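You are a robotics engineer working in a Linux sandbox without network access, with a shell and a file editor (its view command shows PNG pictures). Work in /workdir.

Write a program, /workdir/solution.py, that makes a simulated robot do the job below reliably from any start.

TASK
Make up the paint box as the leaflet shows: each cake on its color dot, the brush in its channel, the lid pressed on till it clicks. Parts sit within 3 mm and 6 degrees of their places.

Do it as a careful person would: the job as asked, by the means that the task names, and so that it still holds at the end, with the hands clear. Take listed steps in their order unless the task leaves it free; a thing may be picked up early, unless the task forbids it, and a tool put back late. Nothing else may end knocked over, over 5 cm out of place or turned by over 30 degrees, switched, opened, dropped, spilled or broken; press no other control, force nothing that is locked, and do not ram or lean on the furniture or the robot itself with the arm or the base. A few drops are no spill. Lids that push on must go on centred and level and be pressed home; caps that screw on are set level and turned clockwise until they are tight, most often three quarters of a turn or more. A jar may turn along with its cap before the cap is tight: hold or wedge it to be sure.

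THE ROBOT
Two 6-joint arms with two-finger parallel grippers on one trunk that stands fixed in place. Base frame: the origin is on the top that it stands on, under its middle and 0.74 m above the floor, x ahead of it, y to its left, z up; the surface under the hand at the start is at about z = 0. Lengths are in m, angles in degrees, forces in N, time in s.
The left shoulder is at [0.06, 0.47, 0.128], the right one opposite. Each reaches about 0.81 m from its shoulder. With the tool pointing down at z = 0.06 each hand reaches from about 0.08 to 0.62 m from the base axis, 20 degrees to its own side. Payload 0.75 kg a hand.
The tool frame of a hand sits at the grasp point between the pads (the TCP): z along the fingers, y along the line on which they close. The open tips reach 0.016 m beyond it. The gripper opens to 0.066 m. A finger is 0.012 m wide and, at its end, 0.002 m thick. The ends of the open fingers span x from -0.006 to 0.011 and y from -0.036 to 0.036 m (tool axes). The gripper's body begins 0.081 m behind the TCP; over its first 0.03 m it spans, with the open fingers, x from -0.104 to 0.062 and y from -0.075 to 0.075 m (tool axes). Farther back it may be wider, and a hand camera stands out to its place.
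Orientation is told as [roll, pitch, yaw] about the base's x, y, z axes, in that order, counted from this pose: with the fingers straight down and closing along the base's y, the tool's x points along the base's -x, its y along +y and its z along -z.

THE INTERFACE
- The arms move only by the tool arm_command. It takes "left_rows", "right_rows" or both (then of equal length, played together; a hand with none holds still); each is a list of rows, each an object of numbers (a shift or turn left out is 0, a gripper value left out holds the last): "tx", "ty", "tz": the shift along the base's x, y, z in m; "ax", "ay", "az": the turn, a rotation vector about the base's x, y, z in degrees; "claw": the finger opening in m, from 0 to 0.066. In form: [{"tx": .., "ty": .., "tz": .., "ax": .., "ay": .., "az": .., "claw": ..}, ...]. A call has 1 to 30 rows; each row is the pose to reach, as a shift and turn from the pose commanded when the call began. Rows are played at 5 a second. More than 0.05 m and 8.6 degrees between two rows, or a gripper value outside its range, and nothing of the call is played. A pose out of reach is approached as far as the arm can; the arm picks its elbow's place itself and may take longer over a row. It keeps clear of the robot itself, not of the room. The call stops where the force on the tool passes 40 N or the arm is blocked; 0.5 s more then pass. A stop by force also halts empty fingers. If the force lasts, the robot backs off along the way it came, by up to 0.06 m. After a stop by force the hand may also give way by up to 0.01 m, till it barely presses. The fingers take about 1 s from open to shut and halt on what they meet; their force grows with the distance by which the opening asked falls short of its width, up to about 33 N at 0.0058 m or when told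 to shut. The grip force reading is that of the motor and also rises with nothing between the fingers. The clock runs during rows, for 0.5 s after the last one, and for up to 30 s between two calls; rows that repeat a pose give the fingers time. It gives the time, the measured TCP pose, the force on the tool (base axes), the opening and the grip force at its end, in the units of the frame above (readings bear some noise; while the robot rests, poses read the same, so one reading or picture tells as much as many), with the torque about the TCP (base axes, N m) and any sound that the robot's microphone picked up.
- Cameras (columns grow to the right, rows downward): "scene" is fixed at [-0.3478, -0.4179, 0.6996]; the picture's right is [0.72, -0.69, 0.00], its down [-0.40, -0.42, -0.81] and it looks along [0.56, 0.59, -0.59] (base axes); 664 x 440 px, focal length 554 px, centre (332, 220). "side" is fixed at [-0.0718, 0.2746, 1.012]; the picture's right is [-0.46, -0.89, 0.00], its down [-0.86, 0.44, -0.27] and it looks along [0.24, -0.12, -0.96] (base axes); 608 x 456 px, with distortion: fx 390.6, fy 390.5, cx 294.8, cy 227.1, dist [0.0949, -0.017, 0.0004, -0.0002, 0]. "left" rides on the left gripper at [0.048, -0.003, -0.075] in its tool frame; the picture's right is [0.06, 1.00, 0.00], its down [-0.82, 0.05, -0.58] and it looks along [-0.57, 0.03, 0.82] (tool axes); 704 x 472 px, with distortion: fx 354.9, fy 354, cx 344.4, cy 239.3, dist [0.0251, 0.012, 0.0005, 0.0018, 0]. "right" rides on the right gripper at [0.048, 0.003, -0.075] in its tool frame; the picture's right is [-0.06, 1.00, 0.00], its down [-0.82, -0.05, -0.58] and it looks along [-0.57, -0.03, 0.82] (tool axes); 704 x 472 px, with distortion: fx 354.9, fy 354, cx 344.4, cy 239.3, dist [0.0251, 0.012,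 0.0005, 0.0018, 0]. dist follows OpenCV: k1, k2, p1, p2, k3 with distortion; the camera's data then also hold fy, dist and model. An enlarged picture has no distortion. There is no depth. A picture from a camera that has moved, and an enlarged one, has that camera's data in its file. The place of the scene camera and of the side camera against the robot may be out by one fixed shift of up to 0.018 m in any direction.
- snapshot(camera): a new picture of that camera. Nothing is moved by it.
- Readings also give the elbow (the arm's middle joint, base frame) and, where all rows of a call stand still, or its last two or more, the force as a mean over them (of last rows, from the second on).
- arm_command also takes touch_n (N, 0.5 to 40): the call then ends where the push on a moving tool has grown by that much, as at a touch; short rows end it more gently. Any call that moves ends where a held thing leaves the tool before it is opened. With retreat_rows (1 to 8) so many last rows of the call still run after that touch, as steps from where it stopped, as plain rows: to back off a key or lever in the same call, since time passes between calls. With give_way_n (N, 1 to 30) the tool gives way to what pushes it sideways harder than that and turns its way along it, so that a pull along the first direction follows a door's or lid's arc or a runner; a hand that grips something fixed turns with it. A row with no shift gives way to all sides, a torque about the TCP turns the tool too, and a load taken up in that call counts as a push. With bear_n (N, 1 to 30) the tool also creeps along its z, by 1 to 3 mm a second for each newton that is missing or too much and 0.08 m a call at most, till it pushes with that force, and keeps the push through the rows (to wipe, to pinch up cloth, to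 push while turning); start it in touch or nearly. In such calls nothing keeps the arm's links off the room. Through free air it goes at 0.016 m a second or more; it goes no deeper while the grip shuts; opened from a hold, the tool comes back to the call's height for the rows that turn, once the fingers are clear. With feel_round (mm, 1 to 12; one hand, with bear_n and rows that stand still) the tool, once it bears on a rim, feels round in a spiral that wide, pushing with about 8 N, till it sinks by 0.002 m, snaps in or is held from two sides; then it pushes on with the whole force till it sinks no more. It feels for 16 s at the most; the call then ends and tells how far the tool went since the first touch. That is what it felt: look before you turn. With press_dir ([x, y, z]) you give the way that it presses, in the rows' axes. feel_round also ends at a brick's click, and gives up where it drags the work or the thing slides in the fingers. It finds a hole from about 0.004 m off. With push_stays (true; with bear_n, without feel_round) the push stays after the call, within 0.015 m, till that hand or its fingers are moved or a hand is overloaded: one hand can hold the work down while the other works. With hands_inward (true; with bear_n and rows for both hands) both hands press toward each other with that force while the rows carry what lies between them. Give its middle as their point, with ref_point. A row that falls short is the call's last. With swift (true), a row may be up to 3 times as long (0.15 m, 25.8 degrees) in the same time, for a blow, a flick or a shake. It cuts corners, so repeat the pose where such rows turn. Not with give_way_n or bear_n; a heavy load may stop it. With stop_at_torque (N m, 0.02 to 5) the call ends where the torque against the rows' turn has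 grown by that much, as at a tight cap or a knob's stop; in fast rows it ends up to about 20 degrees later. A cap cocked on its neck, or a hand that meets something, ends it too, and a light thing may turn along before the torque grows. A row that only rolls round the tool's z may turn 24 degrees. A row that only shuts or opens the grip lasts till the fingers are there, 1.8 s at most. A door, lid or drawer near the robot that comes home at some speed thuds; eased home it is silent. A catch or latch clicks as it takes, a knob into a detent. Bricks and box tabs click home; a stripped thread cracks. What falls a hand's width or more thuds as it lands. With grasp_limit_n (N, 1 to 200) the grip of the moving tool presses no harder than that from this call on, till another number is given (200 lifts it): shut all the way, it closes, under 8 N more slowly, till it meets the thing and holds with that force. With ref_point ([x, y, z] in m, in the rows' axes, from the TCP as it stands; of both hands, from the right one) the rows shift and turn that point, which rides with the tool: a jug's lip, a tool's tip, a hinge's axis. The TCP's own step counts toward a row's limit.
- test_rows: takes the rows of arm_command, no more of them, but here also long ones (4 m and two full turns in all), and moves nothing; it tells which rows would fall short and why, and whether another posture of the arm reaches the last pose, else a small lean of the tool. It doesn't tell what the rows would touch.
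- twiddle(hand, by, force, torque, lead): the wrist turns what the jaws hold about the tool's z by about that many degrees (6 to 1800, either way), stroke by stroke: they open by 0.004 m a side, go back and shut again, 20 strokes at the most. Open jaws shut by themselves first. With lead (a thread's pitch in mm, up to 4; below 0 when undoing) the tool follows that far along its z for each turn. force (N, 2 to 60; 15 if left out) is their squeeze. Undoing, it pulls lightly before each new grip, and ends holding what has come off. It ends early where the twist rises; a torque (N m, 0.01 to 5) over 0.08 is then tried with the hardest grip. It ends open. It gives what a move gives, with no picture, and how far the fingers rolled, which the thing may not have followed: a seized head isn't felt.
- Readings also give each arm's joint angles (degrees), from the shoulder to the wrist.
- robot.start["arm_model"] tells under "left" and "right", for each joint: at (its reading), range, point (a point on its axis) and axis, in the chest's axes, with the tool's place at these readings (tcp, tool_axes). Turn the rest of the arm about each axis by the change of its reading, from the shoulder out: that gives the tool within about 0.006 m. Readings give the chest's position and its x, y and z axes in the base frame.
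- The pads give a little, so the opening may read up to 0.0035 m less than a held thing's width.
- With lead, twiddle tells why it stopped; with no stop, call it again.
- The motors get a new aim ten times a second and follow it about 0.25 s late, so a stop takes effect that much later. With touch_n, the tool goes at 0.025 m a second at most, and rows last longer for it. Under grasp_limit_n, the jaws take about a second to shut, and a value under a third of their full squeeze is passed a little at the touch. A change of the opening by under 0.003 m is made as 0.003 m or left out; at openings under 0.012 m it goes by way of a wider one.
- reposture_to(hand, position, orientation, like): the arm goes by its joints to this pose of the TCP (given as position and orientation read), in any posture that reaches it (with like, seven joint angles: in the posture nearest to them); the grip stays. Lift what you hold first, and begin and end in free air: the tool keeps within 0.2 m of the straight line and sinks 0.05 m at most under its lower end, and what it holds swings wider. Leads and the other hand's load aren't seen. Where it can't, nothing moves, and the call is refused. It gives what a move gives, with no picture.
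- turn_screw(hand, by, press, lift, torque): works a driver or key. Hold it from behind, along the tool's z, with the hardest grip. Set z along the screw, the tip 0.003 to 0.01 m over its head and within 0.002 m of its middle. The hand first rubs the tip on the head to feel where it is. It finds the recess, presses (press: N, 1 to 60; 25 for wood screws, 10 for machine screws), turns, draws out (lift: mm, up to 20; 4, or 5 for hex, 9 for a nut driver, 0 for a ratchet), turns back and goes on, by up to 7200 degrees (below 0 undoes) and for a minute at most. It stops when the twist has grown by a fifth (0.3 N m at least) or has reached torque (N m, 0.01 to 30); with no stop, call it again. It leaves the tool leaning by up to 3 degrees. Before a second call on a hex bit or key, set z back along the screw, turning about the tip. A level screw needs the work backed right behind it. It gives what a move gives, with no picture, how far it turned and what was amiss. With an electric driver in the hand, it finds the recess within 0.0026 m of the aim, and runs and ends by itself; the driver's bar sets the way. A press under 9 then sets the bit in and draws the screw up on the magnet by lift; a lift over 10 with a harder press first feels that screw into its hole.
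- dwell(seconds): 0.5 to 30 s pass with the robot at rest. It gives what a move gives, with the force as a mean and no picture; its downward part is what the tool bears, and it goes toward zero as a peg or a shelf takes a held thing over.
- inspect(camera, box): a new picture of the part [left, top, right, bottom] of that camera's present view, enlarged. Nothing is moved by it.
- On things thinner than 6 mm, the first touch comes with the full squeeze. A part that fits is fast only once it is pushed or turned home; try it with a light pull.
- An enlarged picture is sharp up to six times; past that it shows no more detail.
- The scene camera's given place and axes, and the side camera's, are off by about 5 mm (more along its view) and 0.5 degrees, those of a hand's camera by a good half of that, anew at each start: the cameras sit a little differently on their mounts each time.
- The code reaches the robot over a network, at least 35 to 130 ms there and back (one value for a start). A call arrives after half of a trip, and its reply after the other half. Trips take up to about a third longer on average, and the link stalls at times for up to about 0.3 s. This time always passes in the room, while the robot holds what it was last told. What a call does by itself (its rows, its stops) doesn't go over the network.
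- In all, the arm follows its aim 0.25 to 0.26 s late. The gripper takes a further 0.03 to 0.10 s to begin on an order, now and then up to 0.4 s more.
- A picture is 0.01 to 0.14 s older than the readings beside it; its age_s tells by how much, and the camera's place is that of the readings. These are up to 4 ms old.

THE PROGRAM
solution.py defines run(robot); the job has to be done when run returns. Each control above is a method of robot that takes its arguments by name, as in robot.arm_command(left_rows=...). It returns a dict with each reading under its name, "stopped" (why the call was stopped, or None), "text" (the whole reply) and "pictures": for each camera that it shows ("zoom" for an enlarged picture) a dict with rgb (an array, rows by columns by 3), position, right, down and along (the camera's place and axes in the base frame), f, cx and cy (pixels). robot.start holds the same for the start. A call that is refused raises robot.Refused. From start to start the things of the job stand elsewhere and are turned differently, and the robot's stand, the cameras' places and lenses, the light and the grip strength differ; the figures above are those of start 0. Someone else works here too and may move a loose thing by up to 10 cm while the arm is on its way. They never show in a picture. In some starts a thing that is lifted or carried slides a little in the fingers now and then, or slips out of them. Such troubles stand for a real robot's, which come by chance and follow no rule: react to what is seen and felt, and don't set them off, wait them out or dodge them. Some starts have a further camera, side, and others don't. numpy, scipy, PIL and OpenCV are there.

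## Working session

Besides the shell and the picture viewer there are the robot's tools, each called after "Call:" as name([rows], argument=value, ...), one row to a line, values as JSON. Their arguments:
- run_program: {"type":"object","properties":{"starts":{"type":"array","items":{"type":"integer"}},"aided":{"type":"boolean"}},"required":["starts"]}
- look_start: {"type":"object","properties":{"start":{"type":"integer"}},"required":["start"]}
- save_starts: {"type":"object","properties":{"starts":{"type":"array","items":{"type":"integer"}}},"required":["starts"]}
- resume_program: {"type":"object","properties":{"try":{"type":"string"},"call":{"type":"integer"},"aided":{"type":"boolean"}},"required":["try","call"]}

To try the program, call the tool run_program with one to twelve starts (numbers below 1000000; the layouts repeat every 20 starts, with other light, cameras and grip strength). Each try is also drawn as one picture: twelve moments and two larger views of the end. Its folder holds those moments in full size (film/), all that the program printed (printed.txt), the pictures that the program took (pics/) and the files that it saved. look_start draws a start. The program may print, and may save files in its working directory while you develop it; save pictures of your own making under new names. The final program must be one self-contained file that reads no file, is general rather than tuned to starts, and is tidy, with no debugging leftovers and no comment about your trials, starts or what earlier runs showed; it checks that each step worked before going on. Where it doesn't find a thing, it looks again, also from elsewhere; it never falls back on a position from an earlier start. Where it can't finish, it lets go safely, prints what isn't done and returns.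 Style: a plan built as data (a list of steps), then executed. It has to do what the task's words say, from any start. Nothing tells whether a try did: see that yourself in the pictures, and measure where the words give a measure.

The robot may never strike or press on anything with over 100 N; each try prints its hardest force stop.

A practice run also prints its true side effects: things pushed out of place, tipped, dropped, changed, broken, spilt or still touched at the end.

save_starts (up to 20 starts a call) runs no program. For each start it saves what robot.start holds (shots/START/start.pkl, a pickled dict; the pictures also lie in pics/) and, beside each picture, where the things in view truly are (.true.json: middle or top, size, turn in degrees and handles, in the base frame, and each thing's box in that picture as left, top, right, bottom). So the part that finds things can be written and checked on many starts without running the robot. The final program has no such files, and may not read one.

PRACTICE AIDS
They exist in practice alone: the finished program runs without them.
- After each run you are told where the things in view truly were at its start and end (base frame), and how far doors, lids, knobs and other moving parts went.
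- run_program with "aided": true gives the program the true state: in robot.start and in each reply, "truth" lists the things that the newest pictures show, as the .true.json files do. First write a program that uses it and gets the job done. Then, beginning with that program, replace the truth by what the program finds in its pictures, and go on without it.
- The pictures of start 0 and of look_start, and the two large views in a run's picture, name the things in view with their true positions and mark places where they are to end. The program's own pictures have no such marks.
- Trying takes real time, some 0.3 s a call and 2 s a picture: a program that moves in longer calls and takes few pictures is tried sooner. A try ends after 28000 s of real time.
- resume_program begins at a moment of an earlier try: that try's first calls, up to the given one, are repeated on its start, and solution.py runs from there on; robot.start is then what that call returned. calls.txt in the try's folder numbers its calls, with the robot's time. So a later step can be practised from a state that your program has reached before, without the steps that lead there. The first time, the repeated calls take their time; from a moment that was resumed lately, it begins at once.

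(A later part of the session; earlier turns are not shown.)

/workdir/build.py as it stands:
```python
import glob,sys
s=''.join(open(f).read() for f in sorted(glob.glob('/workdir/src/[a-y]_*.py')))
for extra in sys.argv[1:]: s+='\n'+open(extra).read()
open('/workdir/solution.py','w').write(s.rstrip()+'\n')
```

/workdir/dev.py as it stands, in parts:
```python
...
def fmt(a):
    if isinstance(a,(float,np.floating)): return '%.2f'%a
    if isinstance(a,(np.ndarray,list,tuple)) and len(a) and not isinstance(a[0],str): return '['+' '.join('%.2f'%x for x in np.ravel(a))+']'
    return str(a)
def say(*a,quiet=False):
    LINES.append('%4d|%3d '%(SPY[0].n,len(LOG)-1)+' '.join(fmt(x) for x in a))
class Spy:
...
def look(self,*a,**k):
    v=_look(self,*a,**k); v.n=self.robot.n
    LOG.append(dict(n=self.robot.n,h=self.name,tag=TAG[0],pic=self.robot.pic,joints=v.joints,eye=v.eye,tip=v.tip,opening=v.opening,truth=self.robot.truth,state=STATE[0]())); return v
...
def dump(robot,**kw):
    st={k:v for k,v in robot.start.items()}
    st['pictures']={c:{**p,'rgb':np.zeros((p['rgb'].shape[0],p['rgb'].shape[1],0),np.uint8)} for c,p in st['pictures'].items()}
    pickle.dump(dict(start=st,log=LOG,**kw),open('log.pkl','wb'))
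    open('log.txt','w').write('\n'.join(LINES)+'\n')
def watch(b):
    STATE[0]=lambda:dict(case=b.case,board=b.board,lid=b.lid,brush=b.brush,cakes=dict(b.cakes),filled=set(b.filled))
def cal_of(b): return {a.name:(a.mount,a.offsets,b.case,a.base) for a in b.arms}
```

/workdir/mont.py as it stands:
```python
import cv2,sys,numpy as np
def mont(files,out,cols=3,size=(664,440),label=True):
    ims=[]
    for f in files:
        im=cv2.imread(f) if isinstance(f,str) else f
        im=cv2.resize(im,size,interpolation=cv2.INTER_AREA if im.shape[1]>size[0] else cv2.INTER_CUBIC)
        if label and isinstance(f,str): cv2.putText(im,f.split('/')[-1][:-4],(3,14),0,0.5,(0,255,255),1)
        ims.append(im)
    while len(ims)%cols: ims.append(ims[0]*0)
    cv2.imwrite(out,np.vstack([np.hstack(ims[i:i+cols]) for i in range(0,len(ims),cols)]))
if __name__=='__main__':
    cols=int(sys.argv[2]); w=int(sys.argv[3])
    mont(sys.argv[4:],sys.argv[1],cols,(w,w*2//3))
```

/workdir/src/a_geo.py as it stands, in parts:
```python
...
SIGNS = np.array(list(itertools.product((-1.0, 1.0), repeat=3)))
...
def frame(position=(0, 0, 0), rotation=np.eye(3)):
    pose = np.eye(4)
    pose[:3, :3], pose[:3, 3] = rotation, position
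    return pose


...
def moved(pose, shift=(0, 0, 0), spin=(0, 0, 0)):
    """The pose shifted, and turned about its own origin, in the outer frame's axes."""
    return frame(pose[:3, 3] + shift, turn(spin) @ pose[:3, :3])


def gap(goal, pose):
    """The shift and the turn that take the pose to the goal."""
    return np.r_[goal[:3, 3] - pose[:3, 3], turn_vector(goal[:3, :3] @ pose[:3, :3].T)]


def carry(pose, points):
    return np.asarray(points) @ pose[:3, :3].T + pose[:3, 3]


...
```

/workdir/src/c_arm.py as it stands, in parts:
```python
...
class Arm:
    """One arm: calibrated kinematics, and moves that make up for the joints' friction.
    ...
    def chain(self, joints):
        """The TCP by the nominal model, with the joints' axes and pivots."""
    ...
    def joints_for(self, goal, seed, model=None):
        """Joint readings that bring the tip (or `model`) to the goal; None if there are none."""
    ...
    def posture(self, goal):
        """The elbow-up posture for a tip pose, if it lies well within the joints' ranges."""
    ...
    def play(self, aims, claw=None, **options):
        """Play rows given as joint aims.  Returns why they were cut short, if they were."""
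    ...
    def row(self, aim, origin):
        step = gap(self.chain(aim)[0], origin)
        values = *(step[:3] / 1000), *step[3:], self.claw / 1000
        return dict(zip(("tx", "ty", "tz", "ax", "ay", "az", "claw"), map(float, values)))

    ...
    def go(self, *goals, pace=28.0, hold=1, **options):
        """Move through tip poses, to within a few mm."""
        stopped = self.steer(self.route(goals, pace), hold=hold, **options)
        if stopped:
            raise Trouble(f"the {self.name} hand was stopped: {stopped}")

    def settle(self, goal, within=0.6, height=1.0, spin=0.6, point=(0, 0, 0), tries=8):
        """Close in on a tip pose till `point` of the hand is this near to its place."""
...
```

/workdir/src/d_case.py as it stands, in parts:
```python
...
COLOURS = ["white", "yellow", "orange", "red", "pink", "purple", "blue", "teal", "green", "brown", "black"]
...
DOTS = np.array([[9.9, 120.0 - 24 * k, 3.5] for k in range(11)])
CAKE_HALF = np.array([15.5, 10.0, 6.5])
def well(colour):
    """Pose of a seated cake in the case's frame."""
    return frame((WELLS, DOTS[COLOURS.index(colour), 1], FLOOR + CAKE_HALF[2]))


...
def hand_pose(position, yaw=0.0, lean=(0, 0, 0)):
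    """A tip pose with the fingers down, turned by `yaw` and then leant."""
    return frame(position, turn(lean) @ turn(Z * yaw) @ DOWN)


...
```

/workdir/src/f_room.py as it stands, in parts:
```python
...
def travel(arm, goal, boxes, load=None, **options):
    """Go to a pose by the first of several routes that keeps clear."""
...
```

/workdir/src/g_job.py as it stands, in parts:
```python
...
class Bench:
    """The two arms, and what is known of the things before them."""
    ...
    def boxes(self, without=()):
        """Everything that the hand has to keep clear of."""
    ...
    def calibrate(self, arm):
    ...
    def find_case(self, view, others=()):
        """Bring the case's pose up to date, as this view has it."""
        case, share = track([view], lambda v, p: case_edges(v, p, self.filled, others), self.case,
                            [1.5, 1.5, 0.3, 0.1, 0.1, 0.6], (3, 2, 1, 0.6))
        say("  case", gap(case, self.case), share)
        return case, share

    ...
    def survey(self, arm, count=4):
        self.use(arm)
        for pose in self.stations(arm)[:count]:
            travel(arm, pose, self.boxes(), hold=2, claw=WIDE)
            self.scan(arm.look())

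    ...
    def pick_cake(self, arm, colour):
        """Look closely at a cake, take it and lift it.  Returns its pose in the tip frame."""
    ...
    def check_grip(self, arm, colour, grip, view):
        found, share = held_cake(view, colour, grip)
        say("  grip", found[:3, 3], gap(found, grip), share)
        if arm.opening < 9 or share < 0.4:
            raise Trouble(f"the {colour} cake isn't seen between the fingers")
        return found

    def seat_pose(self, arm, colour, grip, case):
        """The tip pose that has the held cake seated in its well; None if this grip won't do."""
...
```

```bash
cd /workdir && cat src/g_job.py x2.py x3.py ds.py lib.py
```

```text
# ------------------------------------------------------------------ the job

REACH = 572.0           # from a shoulder, for careful work with the fingers straight down
CARRY = 52.0            # height of the fingertips while a cake is carried


class Bench:
    """The two arms, and what is known of the things before them."""

    def __init__(self, robot):
        self.arms = [Arm(robot, "left"), Arm(robot, "right")]
        self.active = None
        self.case = self.board = self.lid = self.brush = None
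        self.sightings = {}         # colour: the patch in which that loose cake was last seen
        self.cakes = {}             # colour: its pose
        self.misread = []           # colours and places that turned out not to be cakes
        self.filled = set()

    # -- the room

    def boxes(self, without=()):
        """Everything that the hand has to keep clear of."""
        board = self.board
        boxes = {
            "table": (frame((0, 0, -500)), np.array([2000, 2000, 500.0])),
            "board": (board, BOARD_HALF),
            "leaflet": (board @ frame((130, 0, -BOARD / 2), turn(Y * 26.5)) @ frame((200, 0, 0)),
                        np.array([200, 900, 400.0])),
            "clutter": (board @ frame((0, -640, 0)), np.array([300, 260, 52.0])),
            "case": (self.case, np.r_[WALL_HALF + 1, RIM]),
            "lid": (board @ frame((66, 0, 13)) if self.lid is None else self.lid, LID_HALF),
            "brush": (board @ frame((-95, 0, 17.5)) if self.brush is None else self.brush, BRUSH_HALF),
            **{arm.name: (frame(arm.pivots[0] * (1, 1, 0)), np.array([90, 90, 50.0])) for arm in self.arms},
            **{colour: (pose, CAKE_HALF) for colour, pose in self.cakes.items()},
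            **{colour: (self.case @ well(colour), CAKE_HALF) for colour in self.filled},
        }
        return [box for name, box in boxes.items() if name not in without]

    def floors_at(self, place):
        """The heights at which a cake may rest near a place, the highest last."""
        if box_distance(place[None], self.case, np.r_[CASE_HALF, 99])[0] < 15:
            return np.array([0, FLOOR, RIM, FLOOR + 2 * CAKE_HALF[2]]) + BOARD
        if box_distance(place[None], *self.boxes()[5])[0] < 15:
            return np.array([0, BOARD, BOARD + 2 * LID_HALF[2]])
        return np.array([0, BOARD])

    def park(self, arm):
        goal = hand_pose((230, arm.side * 370, 200))
        if self.board is None:
            arm.go(goal)
        else:
            travel(arm, goal, self.boxes(), claw=WIDE)

    def use(self, arm):
        """Give this arm the bench to itself."""
        if self.active is not arm:
            self.park(self.other(arm))
            self.active = arm
        return arm

    def other(self, arm):
        return self.arms[arm is self.arms[0]]

    def nearest(self, place):
        return min(self.arms, key=lambda arm: norm((place - arm.pivots[0])[:2]))

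    # -- calibration

    def calibrate(self, arm):
        side = self.use(arm).side
        for x, y in ((250, 130), (210, 60), (290, 180), (170, 150)):
            arm.go(hand_pose((x, side * y, 190)), hold=2)
            views = [arm.look()]
            if dots := find_dots(views[0]):
                break
        else:
            raise Trouble("the case wasn't found")
        case = case_from_dots(views[0], dots)
        target = np.array([case[0, 3] + 7, side * np.clip(side * case[1, 3] + 40, 50, 120), 12])
        for distance, yaw, lean, shift in (
                (70, 0, (0, 0, 0), 0), (80, 80, (0, 0, 0), -20), (130, 0, (0, 14, 0), 10),
                (110, -45, (0, -14, 0), 10), (120, -90, (-20, 0, 0), 0), (110, -90, (12, 0, 0), 40),
                (50, -90, (0, 0, 0), 40)):
            goal = viewing(target + Y * side * shift, distance, side * yaw, np.multiply(lean, (side, 1, 1)))
            if arm.posture(goal) is not None:
                arm.go(goal, hold=2)
                views.append(arm.look())
        fingers = fit_fingers(arm, views)
        case, error = fit_arm(arm, views, case)
        say(arm.name, "calibrated", fingers, error)
        if fingers < 0.5 or error > 1.5:
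            raise Trouble(f"the {arm.name} arm's pictures of the case don't agree")
        if self.case is None:
            self.case, self.board = case, case @ frame((25, 0, -BOARD / 2))
        arm.base = self.case @ inv(case) @ arm.base

    def find_case(self, view, others=()):
        """Bring the case's pose up to date, as this view has it."""
        case, share = track([view], lambda v, p: case_edges(v, p, self.filled, others), self.case,
                            [1.5, 1.5, 0.3, 0.1, 0.1, 0.6], (3, 2, 1, 0.6))
        say("  case", gap(case, self.case), share)
        return case, share

    # -- looking for cakes

    def scan(self, view):
        """Note the loose cakes that a view shows."""
        for colour in set(COLOURS) - self.filled:
            fits = []
            for blob in find_blobs(view, colour):
                x, y, _ = carry(inv(self.board), blob.place)
                if -280 < x < 215 and abs(y) < 560 and not any(
                        colour == other and norm(blob.place - place) < 15 for other, place in self.misread):
                    pose, score = fit_cake([blob], colour, self.floors_at(blob.place))
                    on_case = box_distance(blob.place[None], self.case, np.r_[CASE_HALF, 99])[0] < 0
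                    blob.merit = score + min(blob.sharpness, 15) / 60 - 0.3 * (on_case and colour == "white") \
                        - max(abs(y) - 380, 0) / 400
                    fits.append((blob.merit, blob, pose))
            if fits:
                merit, blob, pose = max(fits, key=lambda fit: fit[0])
                if merit > (self.sightings[colour].merit if colour in self.sightings else 0.6):
                    self.sightings[colour], self.cakes[colour] = blob, pose

    def stations(self, arm):
        """Poses from which an arm's camera sees its half of the bench."""
        middle = self.board[1, 3]
        poses = [hand_pose((x, middle + arm.side * y, 215), arm.side * yaw, Y * lean) for x, y, yaw, lean in (
            (350, 250, 0, 0), (270, 250, 0, 0), (230, 250, 0, 12), (230, 230, 0, 28), (215, 90, 0, 22),
            (300, 110, 0, 0), (330, 400, 0, 0), (260, 380, 0, 18))]
        return [pose for pose in poses if arm.posture(pose) is not None]

    def survey(self, arm, count=4):
        self.use(arm)
        for pose in self.stations(arm)[:count]:
            travel(arm, pose, self.boxes(), hold=2, claw=WIDE)
            self.scan(arm.look())

    def search(self, colour, near):
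        """Look round till the cake shows, beginning near a place."""
        self.forget(colour)
        first = self.nearest(near)
        for arm in (first, self.other(first)):
            poses = [viewing(near * (1, 1, 0) - X * back, 200, 0, Y * lean) for back, lean in ((0, 0), (0, 20))]
            for pose in [*(poses if arm is first else []), *self.stations(arm)]:
                if arm.allows(pose) and clearance([pose], WIDE, self.boxes()) > 5:
                    travel(self.use(arm), pose, self.boxes(), hold=2, claw=WIDE)
                    self.scan(arm.look())
                    if colour in self.cakes:
                        return
        self.misread.clear()
        raise Trouble(f"the {colour} cake wasn't found")

    def forget(self, colour):
        self.sightings.pop(colour, None)
        self.cakes.pop(colour, None)

    def see_cake(self, arm, colour, earlier):
        """Fit the cake to a fresh close picture, together with earlier patches that still hold."""
        place = self.cakes[colour][:3, 3]
        blobs = [blob for blob in find_blobs(arm.look(place, 42), colour) if norm((blob.place - place)[:2]) < 40]
        if not blobs:
            return None
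        blob = min(blobs, key=lambda blob: norm(blob.place - place))
        floors = self.floors_at(blob.place)
        pose, score = fit_cake([*earlier, blob], colour, floors)
        if earlier and score < 0.65:
            pose, score = max((pose, score), fit_cake([blob], colour, floors), key=lambda fit: fit[1])
        say("  see", colour, pose[:3, 3], "tilt", tilt_of(pose), "score", score)
        if score < 0.5:
            return None
        self.cakes[colour] = pose
        return blob

    # -- handling cakes

    def pick_cake(self, arm, colour):
        """Look closely at a cake, take it and lift it.  Returns its pose in the tip frame."""
        place = self.cakes[colour][:3, 3]
        others = self.boxes([colour])
        choices = [((yaw / 180) ** 2 + (norm(lean) / 15) ** 2, viewing(place, 75, yaw, lean))
                   for yaw in range(-150, 181, 30) for lean in ((0, 0, 0), Y * -15, Y * -25, Y * 15, X * 15, X * -15)]
        lookout = best_pose(arm, choices, WIDE, others, room=10)
        if lookout is None:
            raise Trouble(f"the {colour} cake is out of reach")
        travel(arm, lookout, self.boxes(), hold=2, claw=WIDE)
        blob = self.see_cake(arm, colour, [self.sightings[colour]] if colour in self.sightings else [])
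        for attempt in range(3):
            if blob is None:
                self.misread.append((colour, place))
                self.search(colour, place)
                raise Trouble(f"the {colour} cake wasn't at its place any more")
            cake = self.cakes[colour]
            grasp = self.choose_grasp(arm, colour)
            travel(arm, backed(grasp, 38), self.boxes(), hold=2)
            blob = self.see_cake(arm, colour, [blob])
            if blob is not None and alike(cake, self.cakes[colour], 4, 8):
                break
        else:
            raise Trouble(f"the pictures of the {colour} cake don't agree")
        fresh = self.cakes[colour]
        fresh = fresh @ frame(rotation=np.diag(np.sign(np.diag(cake[:3, :3].T @ fresh[:3, :3]))))
        grasp = fresh @ inv(cake) @ grasp
        axis = np.abs(grasp[:3, 1] @ fresh[:3, :3]).argmax()
        width = 2 * CAKE_HALF[axis]
        arm.go(backed(grasp, 14), claw=width + 11)
        arm.settle(backed(grasp, 12), 1.2, 2.5, 2.0, tries=3)
        arm.steer([arm.joints_for(grasp, arm.joints)], hold=2)
        arm.settle(grasp, 1.2, 0.8, 2.0, tries=3)
        say("  grasp off", gap(grasp, arm.tip), "lean", lean_of(grasp), "axis", axis)
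        grip = inv(arm.tip) @ fresh
        grip = moved(grip, -Y * grip[1, 3], spin_onto(grip[:3, axis], Y * np.sign(grip[1, axis])))
        held = arm.grip(0, grasp_limit_n=SQUEEZE)
        say("  held", held)
        self.sightings.pop(colour, None)
        if not width - 4 < held < width + 2.5:
            arm.grip(width + 11)
            arm.go(backed(grasp, 45))
            raise Trouble(f"the fingers closed to {held:.0f} mm on the {colour} cake")
        arm.go(backed(grasp, 12), moved(backed(grasp, 25), Z * max(CARRY - 20 - grasp[2, 3], 10)))
        return self.check_grip(arm, colour, grip, arm.look(carry(arm.tip, grip[:3, 3]), 26))

    def choose_grasp(self, arm, colour):
        cake, present = self.cakes[colour], arm.tip
        choices = [(cost + (norm(gap(pose, present)[3:]) / 400) ** 2, pose) for cost, pose in cake_grasps(cake)]
        width = {0: 2 * CAKE_HALF[0] + 11, 1: 2 * CAKE_HALF[1] + 11, 2: 2 * CAKE_HALF[2] + 11}
        grasp = best_pose(arm, choices, lambda pose: width[np.abs(pose[:3, 1] @ cake[:3, :3]).argmax()],
                          self.boxes([colour]), (0, 15, 38), room=2.5)
        if grasp is None:
            raise Trouble(f"the {colour} cake can't be reached")
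        return grasp

    def check_grip(self, arm, colour, grip, view):
        found, share = held_cake(view, colour, grip)
        say("  grip", found[:3, 3], gap(found, grip), share)
        if arm.opening < 9 or share < 0.4:
            raise Trouble(f"the {colour} cake isn't seen between the fingers")
        return found

    def seat_pose(self, arm, colour, grip, case):
        """The tip pose that has the held cake seated in its well; None if this grip won't do."""
        seat = case @ well(colour)
        tips = [seat @ frame(rotation=np.diag(flip)) @ inv(grip)
                for flip in ((1, 1, 1), (-1, -1, 1), (1, -1, -1), (-1, 1, -1))]
        tip = max(tips, key=lambda tip: -2 * tip[2, 2] + arm.side * tip[1, 0])
        lowest = carry(inv(case) @ tip, [(-5, 0, 0), (5, 0, 0)])[:, 2].min()
        if abs(grip[1, 0]) > 0.9 and lean_of(tip) < 22 and RIM - 1.5 < lowest < RIM + 5 \
                and norm((seat[:3, 3] - arm.pivots[0])[:2]) < REACH and arm.posture(moved(tip, Z * 25)) is not None:
            return tip
        return None

    def set_down(self, arm, colour, grip):
        """Lay the held cake flat on the table between the arms, ready to be taken again."""
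        boxes = self.boxes([colour])
        spots = [carry(self.board, (-110 - x, y, 0)) * (1, 1, 0)
                 for x in (50, 85) for y in np.arange(-60, 61, 30) - self.board[1, 3]]
        spot = max(spots, key=lambda spot: min(min(box_distance(spot[None] + Z * 10, *box)[0] for box in boxes[2:]), 45)
                   - abs(spot[1]) / 30 + spot[0] / 30)
        choices = []
        for flip, yaw in itertools.product((0, 180), (0, 180)):
            flat = frame(spot, turn(Z * yaw) @ turn(X * flip)) @ inv(grip)
            for roll in range(-60, 61, 5):
                tip = moved(flat, spin=flat[:3, 1] * roll)
                cake = tip @ grip
                tip[:3, 3] += spot + Z * (depth_below(cake) + 0.5) - cake[:3, 3]
                if lean_of(tip) < 52:
                    choices.append(((roll / 22) ** 2 + (lean_of(tip) / 30) ** 2 - 0.2 * arm.side * tip[1, 0], tip))
        tip = best_pose(arm, choices, arm.opening + 11, boxes, room=2)
        if tip is None:
            raise Trouble(f"there is no way to put the {colour} cake down")
        travel(arm, moved(tip, Z * 38), boxes, carry(grip, SIGNS * CAKE_HALF))
        arm.go(moved(tip, Z * 7))
        arm.settle(tip, 4, 0.8, 4, tries=3)
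        self.cakes[colour] = arm.tip @ grip
        arm.grip(arm.opening + 13)
        arm.go(backed(tip, 40))

    def seat_cake(self, arm, colour, grip):
        """Line the held cake up with its well, lower it in and let go."""
        case, load = self.case, carry(grip, SIGNS * CAKE_HALF)
        tip = self.seat_pose(arm, colour, grip, case)
        travel(arm, moved(tip, Z * 34), self.boxes([colour]), load)
        arm.go(moved(tip, Z * 18), hold=2)
        for height in (8.5, 6.8):
            view = arm.look(carry(case, DOTS[COLOURS.index(colour)] - X * 7), 44)
            grip = self.check_grip(arm, colour, grip, view)
            case, share = self.find_case(view, [(view.tip @ grip, CAKE_HALF)])
            tip = self.seat_pose(arm, colour, grip, case)
            if tip is None:
                return grip
            sole = carry(grip, Z * CAKE_HALF[2] * np.sign(grip[2, 2]))
            drift = arm.true_rates(sole)[:3, 1]
            goal = moved(tip, np.r_[drift[:2] / drift[2] * (height - 5), height])
            done = arm.settle(goal, 0.6 if height > 8 else 0.25, 1.0 if height > 8 else 0.7, 0.6, sole)
            say("  settled", done, gap(goal @ frame(sole), arm.tip @ frame(sole)))
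        arm.sink(carry(arm.tip, sole)[2] - carry(tip, sole)[2] + 3, sole)
        say("  sunk", gap(tip @ frame(sole), arm.tip @ frame(sole)), arm.reply[arm.name + "_wrist_force"])
        arm.look(carry(case, DOTS[COLOURS.index(colour)] - X * 7), 44)
        arm.ease()
        arm.grip(2 * CAKE_HALF[0] + 8)
        arm.go(moved(tip, Z * 14), moved(tip, Z * 40), hold=2)
        view = arm.look(carry(case, DOTS[COLOURS.index(colour)] - X * 7), 44)
        seat = case @ well(colour)
        pose, share = track([view], lambda v, p: cake_edges(v, p, colour, tint_at(view, seat)), seat,
                            [1, 1, 0.3, 0.3, 0.3, 2], (1.5, 0.8, 0.5), 4)
        say("  seated", gap(pose, seat), share)
        self.filled.add(colour)
        self.forget(colour)

    def place_cake(self, colour):
        for _ in range(3):
            if colour not in self.cakes:
                self.search(colour, self.case[:3, 3])
            place = self.cakes[colour][:3, 3]
            arm = self.nearest(place)
            placer = self.nearest((self.case @ well(colour))[:3, 3])
            if norm((place - placer.pivots[0])[:2]) < REACH:
                arm = placer
            say(colour, arm.name, place)
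            grip = self.pick_cake(self.use(arm), colour)
            if self.seat_pose(arm, colour, grip, self.case) is not None:
                grip = self.seat_cake(arm, colour, grip)
            if grip is None:
                return
            self.set_down(arm, colour, grip)


SQUEEZE = 20
def run(robot):
    robot=Spy(robot); b=Bench(robot); watch(b)
    try:
        for arm in b.arms:
            b.calibrate(arm); b.survey(arm)
        say('found',sorted(b.cakes))
        for c in ['pink','blue','red','green','purple','orange','teal','white','yellow','brown','black']:
            try: b.place_cake(c)
            except Trouble as t:
                say('TROUBLE',t); b.active.grip(WIDE)
        b.park(b.active)
    except Exception: say(traceback.format_exc()); print(traceback.format_exc()[-600:])
    finally: dump(robot,cal=cal_of(b))
def run(robot):
    robot=Spy(robot); arms=[Arm(robot,'left'),Arm(robot,'right')]; out=[]
    arms[1].go(hand_pose((230,-370,200)))
    arm=arms[0]
    for y in (-50,70):
      for method in (0,1):
        G=hand_pose((279+method*3,y,90),-90)
        arm.go(G,hold=2); a0=arm.aim.copy(); A=arm.chain(a0)[0]; corr=np.zeros(6)
        for it in range(7):
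            def aim(h): return arm.joints_for(moved(A,corr[:3]+Z*h,corr[3:]),a0,lambda q:arm.chain(q)[0])
            top=aim(26); s=np.sign(aim(0)-top); s[[0,3,5]]=1
            pre=top-s*np.array([.7,0,1.2,.8,.6,1.])
            if method==0: path=[aim(12),pre,pre,top,aim(18),aim(10),aim(5),aim(0),aim(0)]
            else: path=[aim(12),pre,pre,top,aim(13),aim(0),aim(0)]
            arm.play(path); e=gap(G,arm.tip); p0=arm.tip
            ds=[]
            for h in (-1.5,-3,-6):
                arm.play([aim(h)]*2); ds.append(gap(arm.tip,p0)[:3])
            out.append(f'y{y} m{method} it{it} err {fmt(e)} then '+' '.join(fmt(d) for d in ds))
            if it!=3: corr+=e*(1 if it<2 else .7)
    open('log.txt','w').write('\n'.join(out))
exec(open('/workdir/lib.py').read())
from mont import mont
def load(run):
    d=pickle.load(open(run+'/log.pkl','rb'))
    fs=sorted(glob.glob(run+'/pics/*_zoom.png'),key=lambda f:int(f.split('/')[-1].split('_')[0]))
    for i,(e,f) in enumerate(zip(d['log'],fs)): e['file']=f; e['i']=i
    if len(fs)!=len(d['log']): print('count mismatch',run,len(fs),len(d['log']))
    arms={}
    for n in d['cal']:
        a=Arm(Fake(d['start']),n); a.mount,a.offsets,a.case=d['cal'][n][:3]
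        if len(d['cal'][n])>3: a.base=d['cal'][n][3]
        arms[n]=a
    return d,arms
def view(e,arms=None):
    p=dict(e['pic'],rgb=cv2.imread(e['file'])[...,::-1])
    if arms is None: v=View(p,e['joints'],e['eye'],e['tip'],e['opening'])
    else:
        a=arms[e['h']]; tip=a.tip_at(e['joints']); v=View(p,e['joints'],tip@a.mount,tip,e['opening'])
    v.n=e['n']; v.i=e['i']; return v
RUNS=['runs/005_start20']+sorted(glob.glob('runs/006_*'))
def truth_of(e,arm,d):
    """true cake centres in this arm's frame, by colour (matched to the start list)"""
    T0=[t for t in d['start']['truth'] if t['name']=='paint cake']
    cy=[t for t in d['start']['truth'] if t['name']=='paint brush'][0]['centre'][1]*1000
    M=arm.case@inv(frame((272,cy,9)))
    now=[t for t in (e['truth'] or []) if t['name']=='paint cake']
    out={}
    for c,t in zip(COLOURS,T0):
        if any(norm(np.subtract(u['centre'],t['centre']))<0.002 for u in now): out[c]=(carry(M,np.array(t['centre'])*1000),t)
    return out
import glob,pickle,os
for _f in sorted(glob.glob('/workdir/src/[a-y]_*.py')): exec(compile(open(_f).read(),_f,'exec'))
np.set_printoptions(precision=2,suppress=True,linewidth=200)
class Fake:
    def __init__(s,start): s.start=start
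def mkview(arm,p,opening):
    arm.note(camera_pose(p)@inv(arm.told_mount)); tip=arm.tip
    if 'dist' in p:
        c=np.array([p['cx']-.5,p['cy']-.5]); K=np.array([[p['f'],0,c[0]],[0,p['fy'],c[1]],[0,0,1]]); K2=K.copy(); K2[1,1]=p['f']
        p=dict(p,rgb=cv2.undistort(p['rgb'],K,np.array(p['dist']),None,K2))
    return View(p,arm.joints.copy(),tip@arm.mount,tip,opening)
def bgr(v): return np.clip(v.rgb[...,::-1],0,255).astype(np.uint8).copy()
def dotsat(im,px,col=(0,0,255),r=1.2):
    for u in np.clip(px,-3000,3000): cv2.circle(im,tuple(int(a) for a in u*16),int(r*16),col,-1,16,4)
```

View /workdir/start0/pics/000_scene.png

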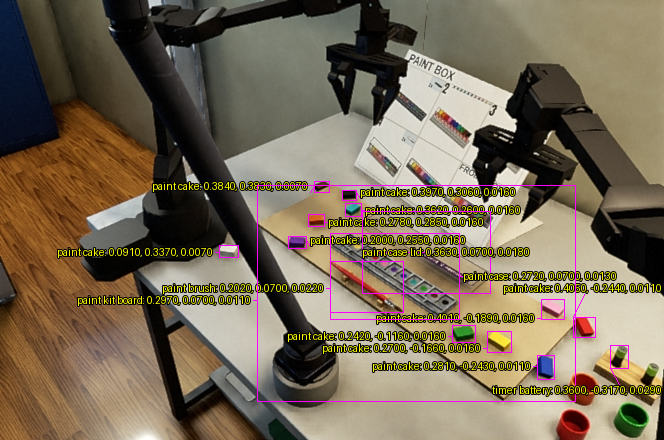

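```bash
cd /workdir && cat > x3.py <<'EOF'
def run(robot):
    robot=Spy(robot); arms=[Arm(robot,'left'),Arm(robot,'right')]; out=[]
    try:
      arms[1].go(hand_pose((230,-370,200)))
      arm=arms[0]
      for y in (-20,70):
       for method in (0,1):
        G=hand_pose((279+method*3,y,70),-90)
        arm.go(G,hold=2); a0=arm.aim.copy(); A=arm.chain(a0)[0]; corr=np.zeros(6)
        for it in range(7):
            def aim(h): return arm.joints_for(moved(A,corr[:3]+Z*h,corr[3:]),a0,lambda q:arm.chain(q)[0])
            top=aim(26); s=np.sign(aim(0)-top); s[[0,3,5]]=1
            pre=top-s*np.array([.7,0,1.2,.8,.6,1.])
            if method==0: path=[aim(12),pre,pre,top,aim(18),aim(10),aim(5),aim(0),aim(0)]
            else: path=[aim(12),pre,pre,top,aim(13),aim(0),aim(0)]
            arm.play(path); e=gap(G,arm.tip); p0=arm.tip
            ds=[]
            for h in (-1.5,-3,-6):
                arm.play([aim(h)]*2); ds.append(gap(arm.tip,p0)[:3])
            out.append(f'y{y} m{method} it{it} err {fmt(e)} then '+' '.join(fmt(d) for d in ds))
            if it!=3: corr+=e*(1 if it<2 else .7)
    except Exception: out.append(traceback.format_exc())
    open('log.txt','w').write('\n'.join(out))
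EOF
python3 build.py dev.py x3.py
```

```text
(no output)
```

Call:
run_program(starts=[22], aided=true)

```text
start 22: the program ran to its end; ended at 155 s after 117 calls; force stops 0; side effects: none; picture: runs/011_start22/film.png
truly, at the start (base frame, m): paint cake middle [0.268, 0.348, 0.007], turned 148.0 degrees; paint cake middle [0.216, -0.242, 0.016], turned 11.0 degrees; paint cake middle [0.316, 0.187, 0.016], turned -174.0 degrees; paint cake middle [0.274, -0.31, 0.016], turned -149.0 degrees; paint cake middle [0.388, -0.3, 0.016], turned 145.0 degrees; paint cake middle [0.201, 0.178, 0.016], turned -48.0 degrees; paint cake middle [0.172, -0.295, 0.01], turned 21.0 degrees; paint cake middle [0.417, 0.258, 0.012], turned -92.0 degrees; paint cake middle [0.343, -0.282, 0.016], turned 155.0 degrees; paint cake middle [0.355, 0.155, 0.016], turned 175.0 degrees; paint cake middle [0.347, 0.287, 0.007], turned 120.0 degrees; paint brush middle [0.202, -0.03, 0.022], turned -90.0 degrees; paint case lid middle [0.363, -0.03, 0.018], turned -90.0 degrees; paint kit board middle [0.297, -0.03, 0.011], turned -90.0 degrees; paint case middle [0.272, -0.03, 0.013], turned -90.0 degrees; paint box leaflet middle [0.567, -0.111, 0.133], turned -103.0 degrees
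truly, at the end (base frame, m): paint cake middle [0.268, 0.348, 0.007], turned 148.0 degrees; paint cake middle [0.216, -0.242, 0.016], turned 11.0 degrees; paint cake middle [0.316, 0.187, 0.016], turned -174.0 degrees; paint cake middle [0.274, -0.31, 0.016], turned -149.0 degrees; paint cake middle [0.388, -0.3, 0.016], turned 145.0 degrees; paint cake middle [0.201, 0.178, 0.016], turned -48.0 degrees; paint cake middle [0.172, -0.295, 0.01], turned 21.0 degrees; paint cake middle [0.417, 0.258, 0.012], turned -92.0 degrees; paint cake middle [0.343, -0.282, 0.016], turned 155.0 degrees; paint cake middle [0.355, 0.155, 0.016], turned 175.0 degrees; paint cake middle [0.347, 0.287, 0.007], turned 120.0 degrees; paint brush middle [0.202, -0.03, 0.022], turned -90.0 degrees; paint case lid middle [0.363, -0.03, 0.018], turned -90.0 degrees; paint case middle [0.272, -0.03, 0.013], turned -90.0 degrees; paint kit board middle [0.297, -0.03, 0.011], turned -90.0 degrees; day cup middle [0.28, -0.403, 0.015], turned -90.0 degrees
```

```bash
cd /workdir && cat runs/011_start22/log.txt
```

```text
y-20 m0 it0 err [-0.72 -2.65 -5.10 0.00 -1.30 -0.10] then [-0.20 -0.30 -1.20] [0.00 -0.30 -1.70] [0.13 -0.66 -3.31]
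y-20 m0 it1 err [-0.12 1.01 -0.99 0.20 -0.00 0.30] then [-0.20 0.73 -3.49] [-0.30 1.03 -4.39] [-0.40 1.00 -7.00]
y-20 m0 it2 err [-0.02 -0.58 2.89 -0.10 0.10 -0.20] then [-0.30 -0.10 -1.60] [-0.63 0.20 -3.80] [-0.60 0.10 -6.70]
y-20 m0 it3 err [0.71 0.19 -1.41 -0.20 -0.00 -0.20] then [-0.32 0.83 -2.89] [-0.39 0.50 -4.00] [-0.09 0.17 -5.11]
y-20 m0 it4 err [0.81 0.72 -1.21 -0.10 -0.00 -0.20] then [0.20 -0.13 -0.81] [0.30 0.30 -3.10] [0.10 -0.00 -4.80]
y-20 m0 it5 err [-0.45 -1.56 3.98 -0.40 -0.20 0.20] then [-0.20 0.33 -0.89] [-0.29 0.30 -2.20] [0.03 -0.56 -3.31]
y-20 m0 it6 err [-0.62 0.32 1.49 -0.10 0.10 -0.20] then [-0.73 0.03 -1.89] [-1.13 0.53 -3.79] [-0.90 -0.00 -5.30]
y-20 m1 it0 err [-3.92 1.75 -4.06 0.70 0.10 -0.10] then [0.03 -0.10 -0.80] [-0.30 0.53 -3.89] [-0.30 0.73 -6.49]
y-20 m1 it1 err [0.10 -2.19 4.87 -0.50 -0.00 0.00] then [-0.09 0.13 -0.19] [0.24 -0.73 -0.41] [-0.16 -0.53 -2.81]
y-20 m1 it2 err [0.29 1.91 -5.79 0.20 -0.00 0.10] then [-0.00 0.00 -1.10] [-0.43 0.96 -4.99] [-0.20 0.40 -5.40]
y-20 m1 it3 err [-0.41 0.55 1.10 -0.00 -0.00 0.10] then [0.00 -0.10 -0.20] [-0.20 0.10 -2.90] [-0.40 0.60 -6.20]
y-20 m1 it4 err [-1.28 -1.44 2.88 -0.30 -0.10 0.10] then [-0.40 0.40 -2.20] [-0.20 -0.13 -2.41] [-0.07 -0.79 -4.12]
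y-20 m1 it5 err [0.49 0.92 -1.61 -0.10 0.00 0.10] then [-0.40 0.40 -3.30] [0.03 -0.46 -3.51] [-0.17 0.04 -6.81]
y-20 m1 it6 err [1.58 -0.43 4.48 -0.30 -0.20 -0.40] then [-0.10 0.00 -0.10] [0.10 -0.46 -0.31] [0.23 -1.19 -1.42]
y70 m0 it0 err [-2.95 0.99 -3.41 -0.20 0.10 0.40] then [-0.47 0.27 -1.21] [-0.34 -0.96 -1.41] [-0.64 -0.19 -4.12]
y70 m0 it1 err [0.18 -0.06 0.92 0.30 0.10 -0.10] then [0.12 -0.33 -0.21] [-0.18 -0.26 -1.61] [0.06 -1.01 -2.22]
y70 m0 it2 err [-1.03 0.96 -3.08 0.40 0.10 -0.00] then [-0.60 0.10 -0.40] [-1.23 0.73 -2.89] [-1.30 0.37 -4.51]
y70 m0 it3 err [0.64 -0.08 -3.01 -0.10 0.20 0.00] then [-0.10 -0.43 -0.71] [-0.20 -0.56 -1.01] [0.23 -0.86 -3.71]
y70 m0 it4 err [1.09 -0.08 0.19 -0.10 0.00 0.10] then [0.13 -0.13 -0.71] [-0.07 -0.13 -1.51] [0.16 -0.39 -2.62]
y70 m0 it5 err [-0.91 0.55 -3.10 0.00 0.00 0.10] then [-0.83 0.80 -2.10] [-0.80 0.17 -2.91] [-0.47 0.14 -4.61]
y70 m0 it6 err [0.72 -0.02 1.51 0.10 -0.10 0.10] then [0.20 -0.23 -0.71] [0.03 -0.13 -1.51] [0.16 -0.71 -3.12]
y70 m1 it0 err [-1.93 0.99 -8.37 0.50 0.40 0.20] then [0.23 -0.23 -1.41] [0.23 -0.46 -1.91] [0.16 -0.71 -3.42]
y70 m1 it1 err [1.43 0.19 -0.57 0.50 0.30 -0.30] then [0.10 -0.23 -0.51] [0.13 -0.46 -0.91] [0.43 -1.01 -2.32]
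y70 m1 it2 err [-1.63 0.69 -4.67 0.50 0.10 -0.00] then [-0.10 0.20 -1.80] [-0.70 0.73 -4.49] [-0.50 0.30 -7.10]
y70 m1 it3 err [-0.16 -0.68 1.49 -0.10 0.20 0.00] then [-0.20 -0.30 -0.40] [-0.50 0.30 -2.50] [-0.57 -0.36 -4.01]
y70 m1 it4 err [1.42 -1.86 2.88 -0.40 -0.10 0.10] then [-0.17 -0.40 -0.30] [-0.07 -0.73 -0.61] [0.36 -1.41 -2.32]
y70 m1 it5 err [-1.84 1.21 -0.49 0.20 0.10 0.20] then [-0.30 0.40 -2.00] [-0.60 0.20 -2.30] [-0.67 -0.23 -4.81]
y70 m1 it6 err [0.57 -0.34 3.28 -0.30 -0.20 -0.20] then [-0.60 0.10 -1.00] [-0.70 0.30 -2.20] [-0.37 -0.26 -3.11]
```

```bash
cd /workdir && grep -n -i -E "reach|TROUBLE|test_rows" runs/007_start22/log.txt | cut -c1-420 | head -30; grep -n -E "sunk|seated|settled" runs/007_start22/log.txt | cut -c1-200 | head -40
```

```text
30:  82| 30    [test_rows] every row is in reach
32:  85| 31    [test_rows] every row is in reach
33:  86| 31    [arm_command] right hand out of reach, approached as far as the arm can: row 5 (row 5: the arm would meet the robot's body; short by 0.006 m and 3.0 degrees)
34:  86| 31 TROUBLE the right hand was stopped: out of reach
42:  98| 33 TROUBLE the fingers closed to 0 mm on the red cake
93: 159| 45    [arm_command] left hand out of reach, approached as far as the arm can: row 5 (row 5: the arm would meet the robot's body; short by 0.006 m and 0.0 degrees)
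94: 159| 45 TROUBLE the left hand was stopped: out of reach
139: 219| 55    [arm_command] right hand out of reach, approached as far as the arm can: row 14 (row 14: the arm would meet the robot's body; short by 0.029 m and 0.0 degrees)
140: 219| 55 TROUBLE the right hand was stopped: out of reach
142: 222| 55    [test_rows] every row is in reach
144: 225| 56    [test_rows] every row is in reach
186: 276| 65    [arm_command] right hand out of reach, approached as far as the arm can: row 11 (row 11: the arm would meet the robot's body; short by 0.004 m and 1.0 degrees)
187: 276| 65 TROUBLE the right hand was stopped: out of reach
195: 289| 68    [arm_command] left hand out of reach, approached as far as the arm can: row 15 (row 15: the arm would meet the robot's body; short by 0.014 m and 5.0 degrees)
196: 289| 68 TROUBLE the left hand was stopped: out of reach
205: 302| 71    [arm_command] left hand out of reach, approached as far as the arm can: row 12 (row 12: the arm would meet the robot's body; short by 0.007 m and 1.0 degrees)
206: 302| 71 TROUBLE the left hand was stopped: out of reach
15:  66| 27   settled True [-0.14 -0.08 -0.86 0.33 -0.09 0.28]
26:  75| 28   settled False [1.15 1.40 3.46 0.40 0.26 -0.04]
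27:  76| 28   sunk [1.96 2.56 -1.85 0.60 0.05 -0.04] [-0.30 0.40 1.00]
28:  81| 30   seated [0.00 0.00 0.00 0.00 0.00 0.00] 0.00
58: 119| 37   settled True [-0.44 0.33 0.61 0.08 0.06 -0.05]
69: 128| 38   settled False [0.69 -0.32 1.21 0.46 -0.35 0.15]
70: 129| 38   sunk [-0.38 -1.53 -4.69 0.47 -0.26 0.04] [-0.30 -1.60 5.90]
71: 134| 40   seated [-0.20 -0.48 -0.01 -0.02 -0.00 -0.32] 0.37
90: 157| 44   settled False [1.15 -2.43 2.60 -0.42 -1.05 -0.04]
113: 182| 49   settled False [-0.91 -0.65 -0.87 -3.50 -0.13 0.21]
124: 191| 50   settled False [0.52 -1.21 0.61 1.02 -0.28 0.25]
125: 192| 50   sunk [1.27 -1.03 -5.50 0.82 -0.38 0.14] [0.50 -0.50 5.00]
126: 197| 52   seated [0.02 1.21 -0.03 0.00 -0.00 -0.71] 0.23
162: 246| 59   settled False [-0.67 -0.66 -0.44 4.21 0.23 0.13]
173: 255| 60   settled False [0.58 -2.36 0.88 3.77 -0.66 0.08]
174: 256| 60   sunk [-0.17 -1.33 -4.93 3.87 -0.57 0.08] [-1.70 2.30 8.10]
175: 261| 62   seated [-0.75 0.71 -0.02 0.01 -0.04 -2.80] 0.57
```

View /workdir/start0/pics/000_side.png

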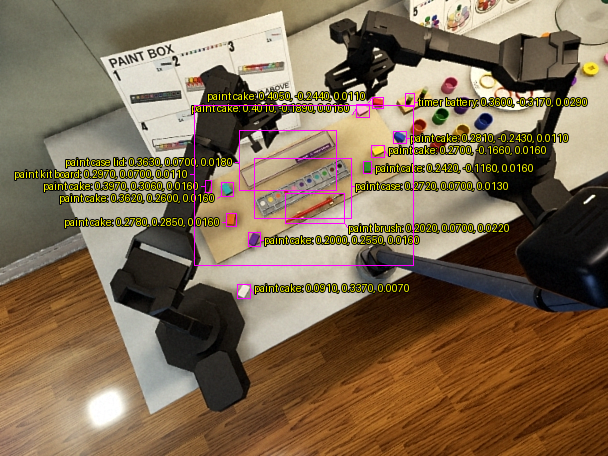

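```bash
cd /workdir && cat > x4.py <<'EOF'
import re
def selfmap(robot,arm):
    def test(poses):
        res=[]
        for p in poses:
            j=arm.posture(p)
            if j is None: res.append('-'); continue
            t=robot.r.test_rows(**{arm.name+'_rows':[arm.row(j,arm.chain(arm.aim)[0])]})['text']
            res.append('X' if 'short' in t else '.')
        return ''.join(res)
    for yaw in (0,-90,90,180):
        for z in (6,60):
            say('pole yaw',yaw,'z',z,*[f'y{y}:'+test([hand_pose((x,y,z),yaw) for x in (105,120,135,150,165)]) for y in (-70,0,70)])
def run(robot):
    robot=Spy(robot); b=Bench(robot); watch(b)
    try:
        arm=b.arms[0]; b.calibrate(arm); b.survey(arm,2)
        arm.go(hand_pose((200,100,120),-90)); selfmap(robot,arm)
        c='purple'; grip=b.pick_cake(arm,c); load=carry(grip,SIGNS*CAKE_HALF)
        for w,off in (('pink',(0,0)),('red',(1.5,0)),('orange',(0,1.5)),('yellow',(-2,-2)),('white',(2,-2)),('red',(-3,0)),('pink',(0,3)),('white',(0,0))):
            tip=b.seat_pose(arm,w,grip,b.case)
            travel(arm,moved(tip,Z*34),b.boxes([c]),load); arm.go(moved(tip,Z*18),hold=2)
            view=arm.look(carry(b.case,DOTS[COLOURS.index(w)]-X*7),44)
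            grip=b.check_grip(arm,c,grip,view)
            b.case,share=b.find_case(view,[(view.tip@grip,CAKE_HALF)])
            tip=b.seat_pose(arm,w,grip,b.case)
            if tip is None: say('no seat'); break
            sole=carry(grip,Z*CAKE_HALF[2]*np.sign(grip[2,2]))
            goal=moved(tip,(*off,8))
            arm.settle(goal,0.8,1.5,0.8,sole,tries=4)
            say('TRIAL',w,off,'start',gap(arm.tip@frame(sole),tip@frame(sole)))
            t0=arm.reply['time']
            r=arm.play([arm.aim]*3,bear_n=8,feel_round=4)
            say('  RESULT',r,gap(arm.tip@frame(sole),tip@frame(sole)),'F',arm.reply['left_wrist_force'],'t',arm.reply['time']-t0)
            view=arm.look(carry(b.case,DOTS[COLOURS.index(w)]-X*7),44)
            grip=b.check_grip(arm,c,grip,view)
            b.case,share=b.find_case(view,[(view.tip@grip,CAKE_HALF)])
            say('  SEEN',gap(view.tip@grip@frame(rotation=np.diag(np.sign(np.diag((view.tip@grip)[:3,:3])))),b.case@well(w)))
            arm.aim=arm.joints+arm.lead
            arm.go(moved(arm.tip,Z*6),moved(arm.tip,Z*25),pace=6)
    except Exception: say(traceback.format_exc()); print(traceback.format_exc()[-600:])
    finally: dump(robot,cal=cal_of(b))
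EOF
python3 build.py dev.py x4.py
```

```text
(no output)
```

Call:
run_program(starts=[22], aided=true)

```text
start 22: the program ran to its end; ended at 46 s after 124 calls; force stops 0; side effects: none; picture: runs/012_start22/film.png
truly, at the start (base frame, m): paint cake middle [0.268, 0.348, 0.007], turned 148.0 degrees; paint cake middle [0.216, -0.242, 0.016], turned 11.0 degrees; paint cake middle [0.316, 0.187, 0.016], turned -174.0 degrees; paint cake middle [0.274, -0.31, 0.016], turned -149.0 degrees; paint cake middle [0.388, -0.3, 0.016], turned 145.0 degrees; paint cake middle [0.201, 0.178, 0.016], turned -48.0 degrees; paint cake middle [0.172, -0.295, 0.01], turned 21.0 degrees; paint cake middle [0.417, 0.258, 0.012], turned -92.0 degrees; paint cake middle [0.343, -0.282, 0.016], turned 155.0 degrees; paint cake middle [0.355, 0.155, 0.016], turned 175.0 degrees; paint cake middle [0.347, 0.287, 0.007], turned 120.0 degrees; paint brush middle [0.202, -0.03, 0.022], turned -90.0 degrees; paint case lid middle [0.363, -0.03, 0.018], turned -90.0 degrees; paint kit board middle [0.297, -0.03, 0.011], turned -90.0 degrees; paint case middle [0.272, -0.03, 0.013], turned -90.0 degrees; paint box leaflet middle [0.567, -0.111, 0.133], turned -103.0 degrees
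truly, at the end (base frame, m): paint cake middle [0.268, 0.348, 0.007], turned 148.0 degrees; paint cake middle [0.216, -0.242, 0.016], turned 11.0 degrees; paint cake middle [0.316, 0.187, 0.016], turned -174.0 degrees; paint cake middle [0.274, -0.31, 0.016], turned -149.0 degrees; paint cake middle [0.388, -0.3, 0.016], turned 145.0 degrees; paint cake middle [0.201, 0.178, 0.016], turned -48.0 degrees; paint cake middle [0.172, -0.295, 0.01], turned 21.0 degrees; paint cake middle [0.417, 0.258, 0.012], turned -92.0 degrees; paint cake middle [0.343, -0.282, 0.016], turned 155.0 degrees; paint cake middle [0.355, 0.155, 0.016], turned 175.0 degrees; paint cake middle [0.347, 0.287, 0.007], turned 120.0 degrees; paint brush middle [0.202, -0.03, 0.022], turned -90.0 degrees; paint case lid middle [0.363, -0.03, 0.018], turned -90.0 degrees; paint case middle [0.272, -0.03, 0.013], turned -90.0 degrees; paint kit board middle [0.297, -0.03, 0.011], turned -90.0 degrees; day cup middle [0.28, -0.403, 0.015], turned -90.0 degrees
Traceback (most recent call last):
  File "solution.py", line 1364, in run
    c='purple'; grip=b.pick_cake(arm,c); load=carry(grip,SIGNS*CAKE_HALF)
                     ~~~~~~~~~~~^^^^^^^
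  File "solution.py", line 1159, in pick_cake
    place = self.cakes[colour][:3, 3]
            ~~~~~~~~~~^^^^^^^^
KeyError: 'purple'
```

```bash
cd /workdir && cut -c1-200 runs/012_start22/log.txt | head -20; sed -i 's/b.survey(arm,2)/b.survey(arm)/; s/arm.go(hand_pose((200,100,120),-90)); selfmap(robot,arm)//' x4.py && python3 build.py dev.py x4.py
```

```text
  17|  7 left calibrated 0.98 0.32
  22|  9 pole yaw 0 z 6 y-70:XXXXX y0:XXXX. y70:XXX..
  22|  9 pole yaw 0 z 60 y-70:XXXXX y0:XXXX. y70:XXX..
  22|  9 pole yaw -90 z 6 y-70:XXXXX y0:XXXX. y70:XXX..
  22|  9 pole yaw -90 z 60 y-70:XXXXX y0:XXXX. y70:XXX..
  22|  9 pole yaw 90 z 6 y-70:----X y0:---XX y70:--XXX
  22|  9 pole yaw 90 z 60 y-70:----X y0:---XX y70:--XXX
  22|  9 pole yaw 180 z 6 y-70:XXXXX y0:XXXX. y70:XXX..
  22|  9 pole yaw 180 z 60 y-70:XXXXX y0:XXXX. y70:XXX..
  22|  9 Traceback (most recent call last):
  File "solution.py", line 1364, in run
    c='purple'; grip=b.pick_cake(arm,c); load=carry(grip,SIGNS*CAKE_HALF)
                     ~~~~~~~~~~~^^^^^^^
  File "solution.py", line 1159, in pick_cake
    place = self.cakes[colour][:3, 3]
            ~~~~~~~~~~^^^^^^^^
KeyError: 'purple'
```

Call:
run_program(starts=[22], aided=true)

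```text
start 22: the program ran to its end; ended at 203 s after 94 calls; force stops 0; side effects: pb purple is still touched; picture: runs/013_start22/film.png
truly, at the start (base frame, m): paint cake middle [0.268, 0.348, 0.007], turned 148.0 degrees; paint cake middle [0.216, -0.242, 0.016], turned 11.0 degrees; paint cake middle [0.316, 0.187, 0.016], turned -174.0 degrees; paint cake middle [0.274, -0.31, 0.016], turned -149.0 degrees; paint cake middle [0.388, -0.3, 0.016], turned 145.0 degrees; paint cake middle [0.201, 0.178, 0.016], turned -48.0 degrees; paint cake middle [0.172, -0.295, 0.01], turned 21.0 degrees; paint cake middle [0.417, 0.258, 0.012], turned -92.0 degrees; paint cake middle [0.343, -0.282, 0.016], turned 155.0 degrees; paint cake middle [0.355, 0.155, 0.016], turned 175.0 degrees; paint cake middle [0.347, 0.287, 0.007], turned 120.0 degrees; paint brush middle [0.202, -0.03, 0.022], turned -90.0 degrees; paint case lid middle [0.363, -0.03, 0.018], turned -90.0 degrees; paint kit board middle [0.297, -0.03, 0.011], turned -90.0 degrees; paint case middle [0.272, -0.03, 0.013], turned -90.0 degrees; paint box leaflet middle [0.567, -0.111, 0.133], turned -103.0 degrees
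truly, at the end (base frame, m): paint cake middle [0.268, 0.348, 0.007], turned 148.0 degrees; paint cake middle [0.216, -0.242, 0.016], turned 11.0 degrees; paint cake middle [0.316, 0.187, 0.016], turned -174.0 degrees; paint cake middle [0.274, -0.31, 0.016], turned -149.0 degrees; paint cake middle [0.388, -0.3, 0.016], turned 145.0 degrees; paint cake middle [0.264, 0.02, 0.035], turned -90.0 degrees; paint cake middle [0.172, -0.295, 0.01], turned 21.0 degrees; paint cake middle [0.418, 0.258, 0.012], turned -90.0 degrees; paint cake middle [0.343, -0.282, 0.016], turned 155.0 degrees; paint cake middle [0.355, 0.155, 0.016], turned 175.0 degrees; paint cake middle [0.347, 0.287, 0.007], turned 120.0 degrees; paint brush middle [0.202, -0.03, 0.022], turned -90.0 degrees; paint case lid middle [0.363, -0.03, 0.018], turned -90.0 degrees; paint case middle [0.262, -0.026, 0.013], turned -89.0 degrees; paint kit board middle [0.297, -0.03, 0.011], turned -90.0 degrees; day cup middle [0.28, -0.403, 0.015], turned -90.0 degrees
Traceback (most recent call last):
  File "solution.py", line 1367, in run
    travel(arm,moved(tip,Z*34),b.boxes([c]),load); arm.go(moved(tip,Z*18),hold=2)
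               ~~~~~^^^^^^^^^^
  File "solution.py", line 47, in moved
    return frame(pose[:3, 3] + shift, turn(spin) @ pose[:3, :3])
                 ~~~~^^^^^^^
TypeError: 'NoneType' object is not subscriptable
```

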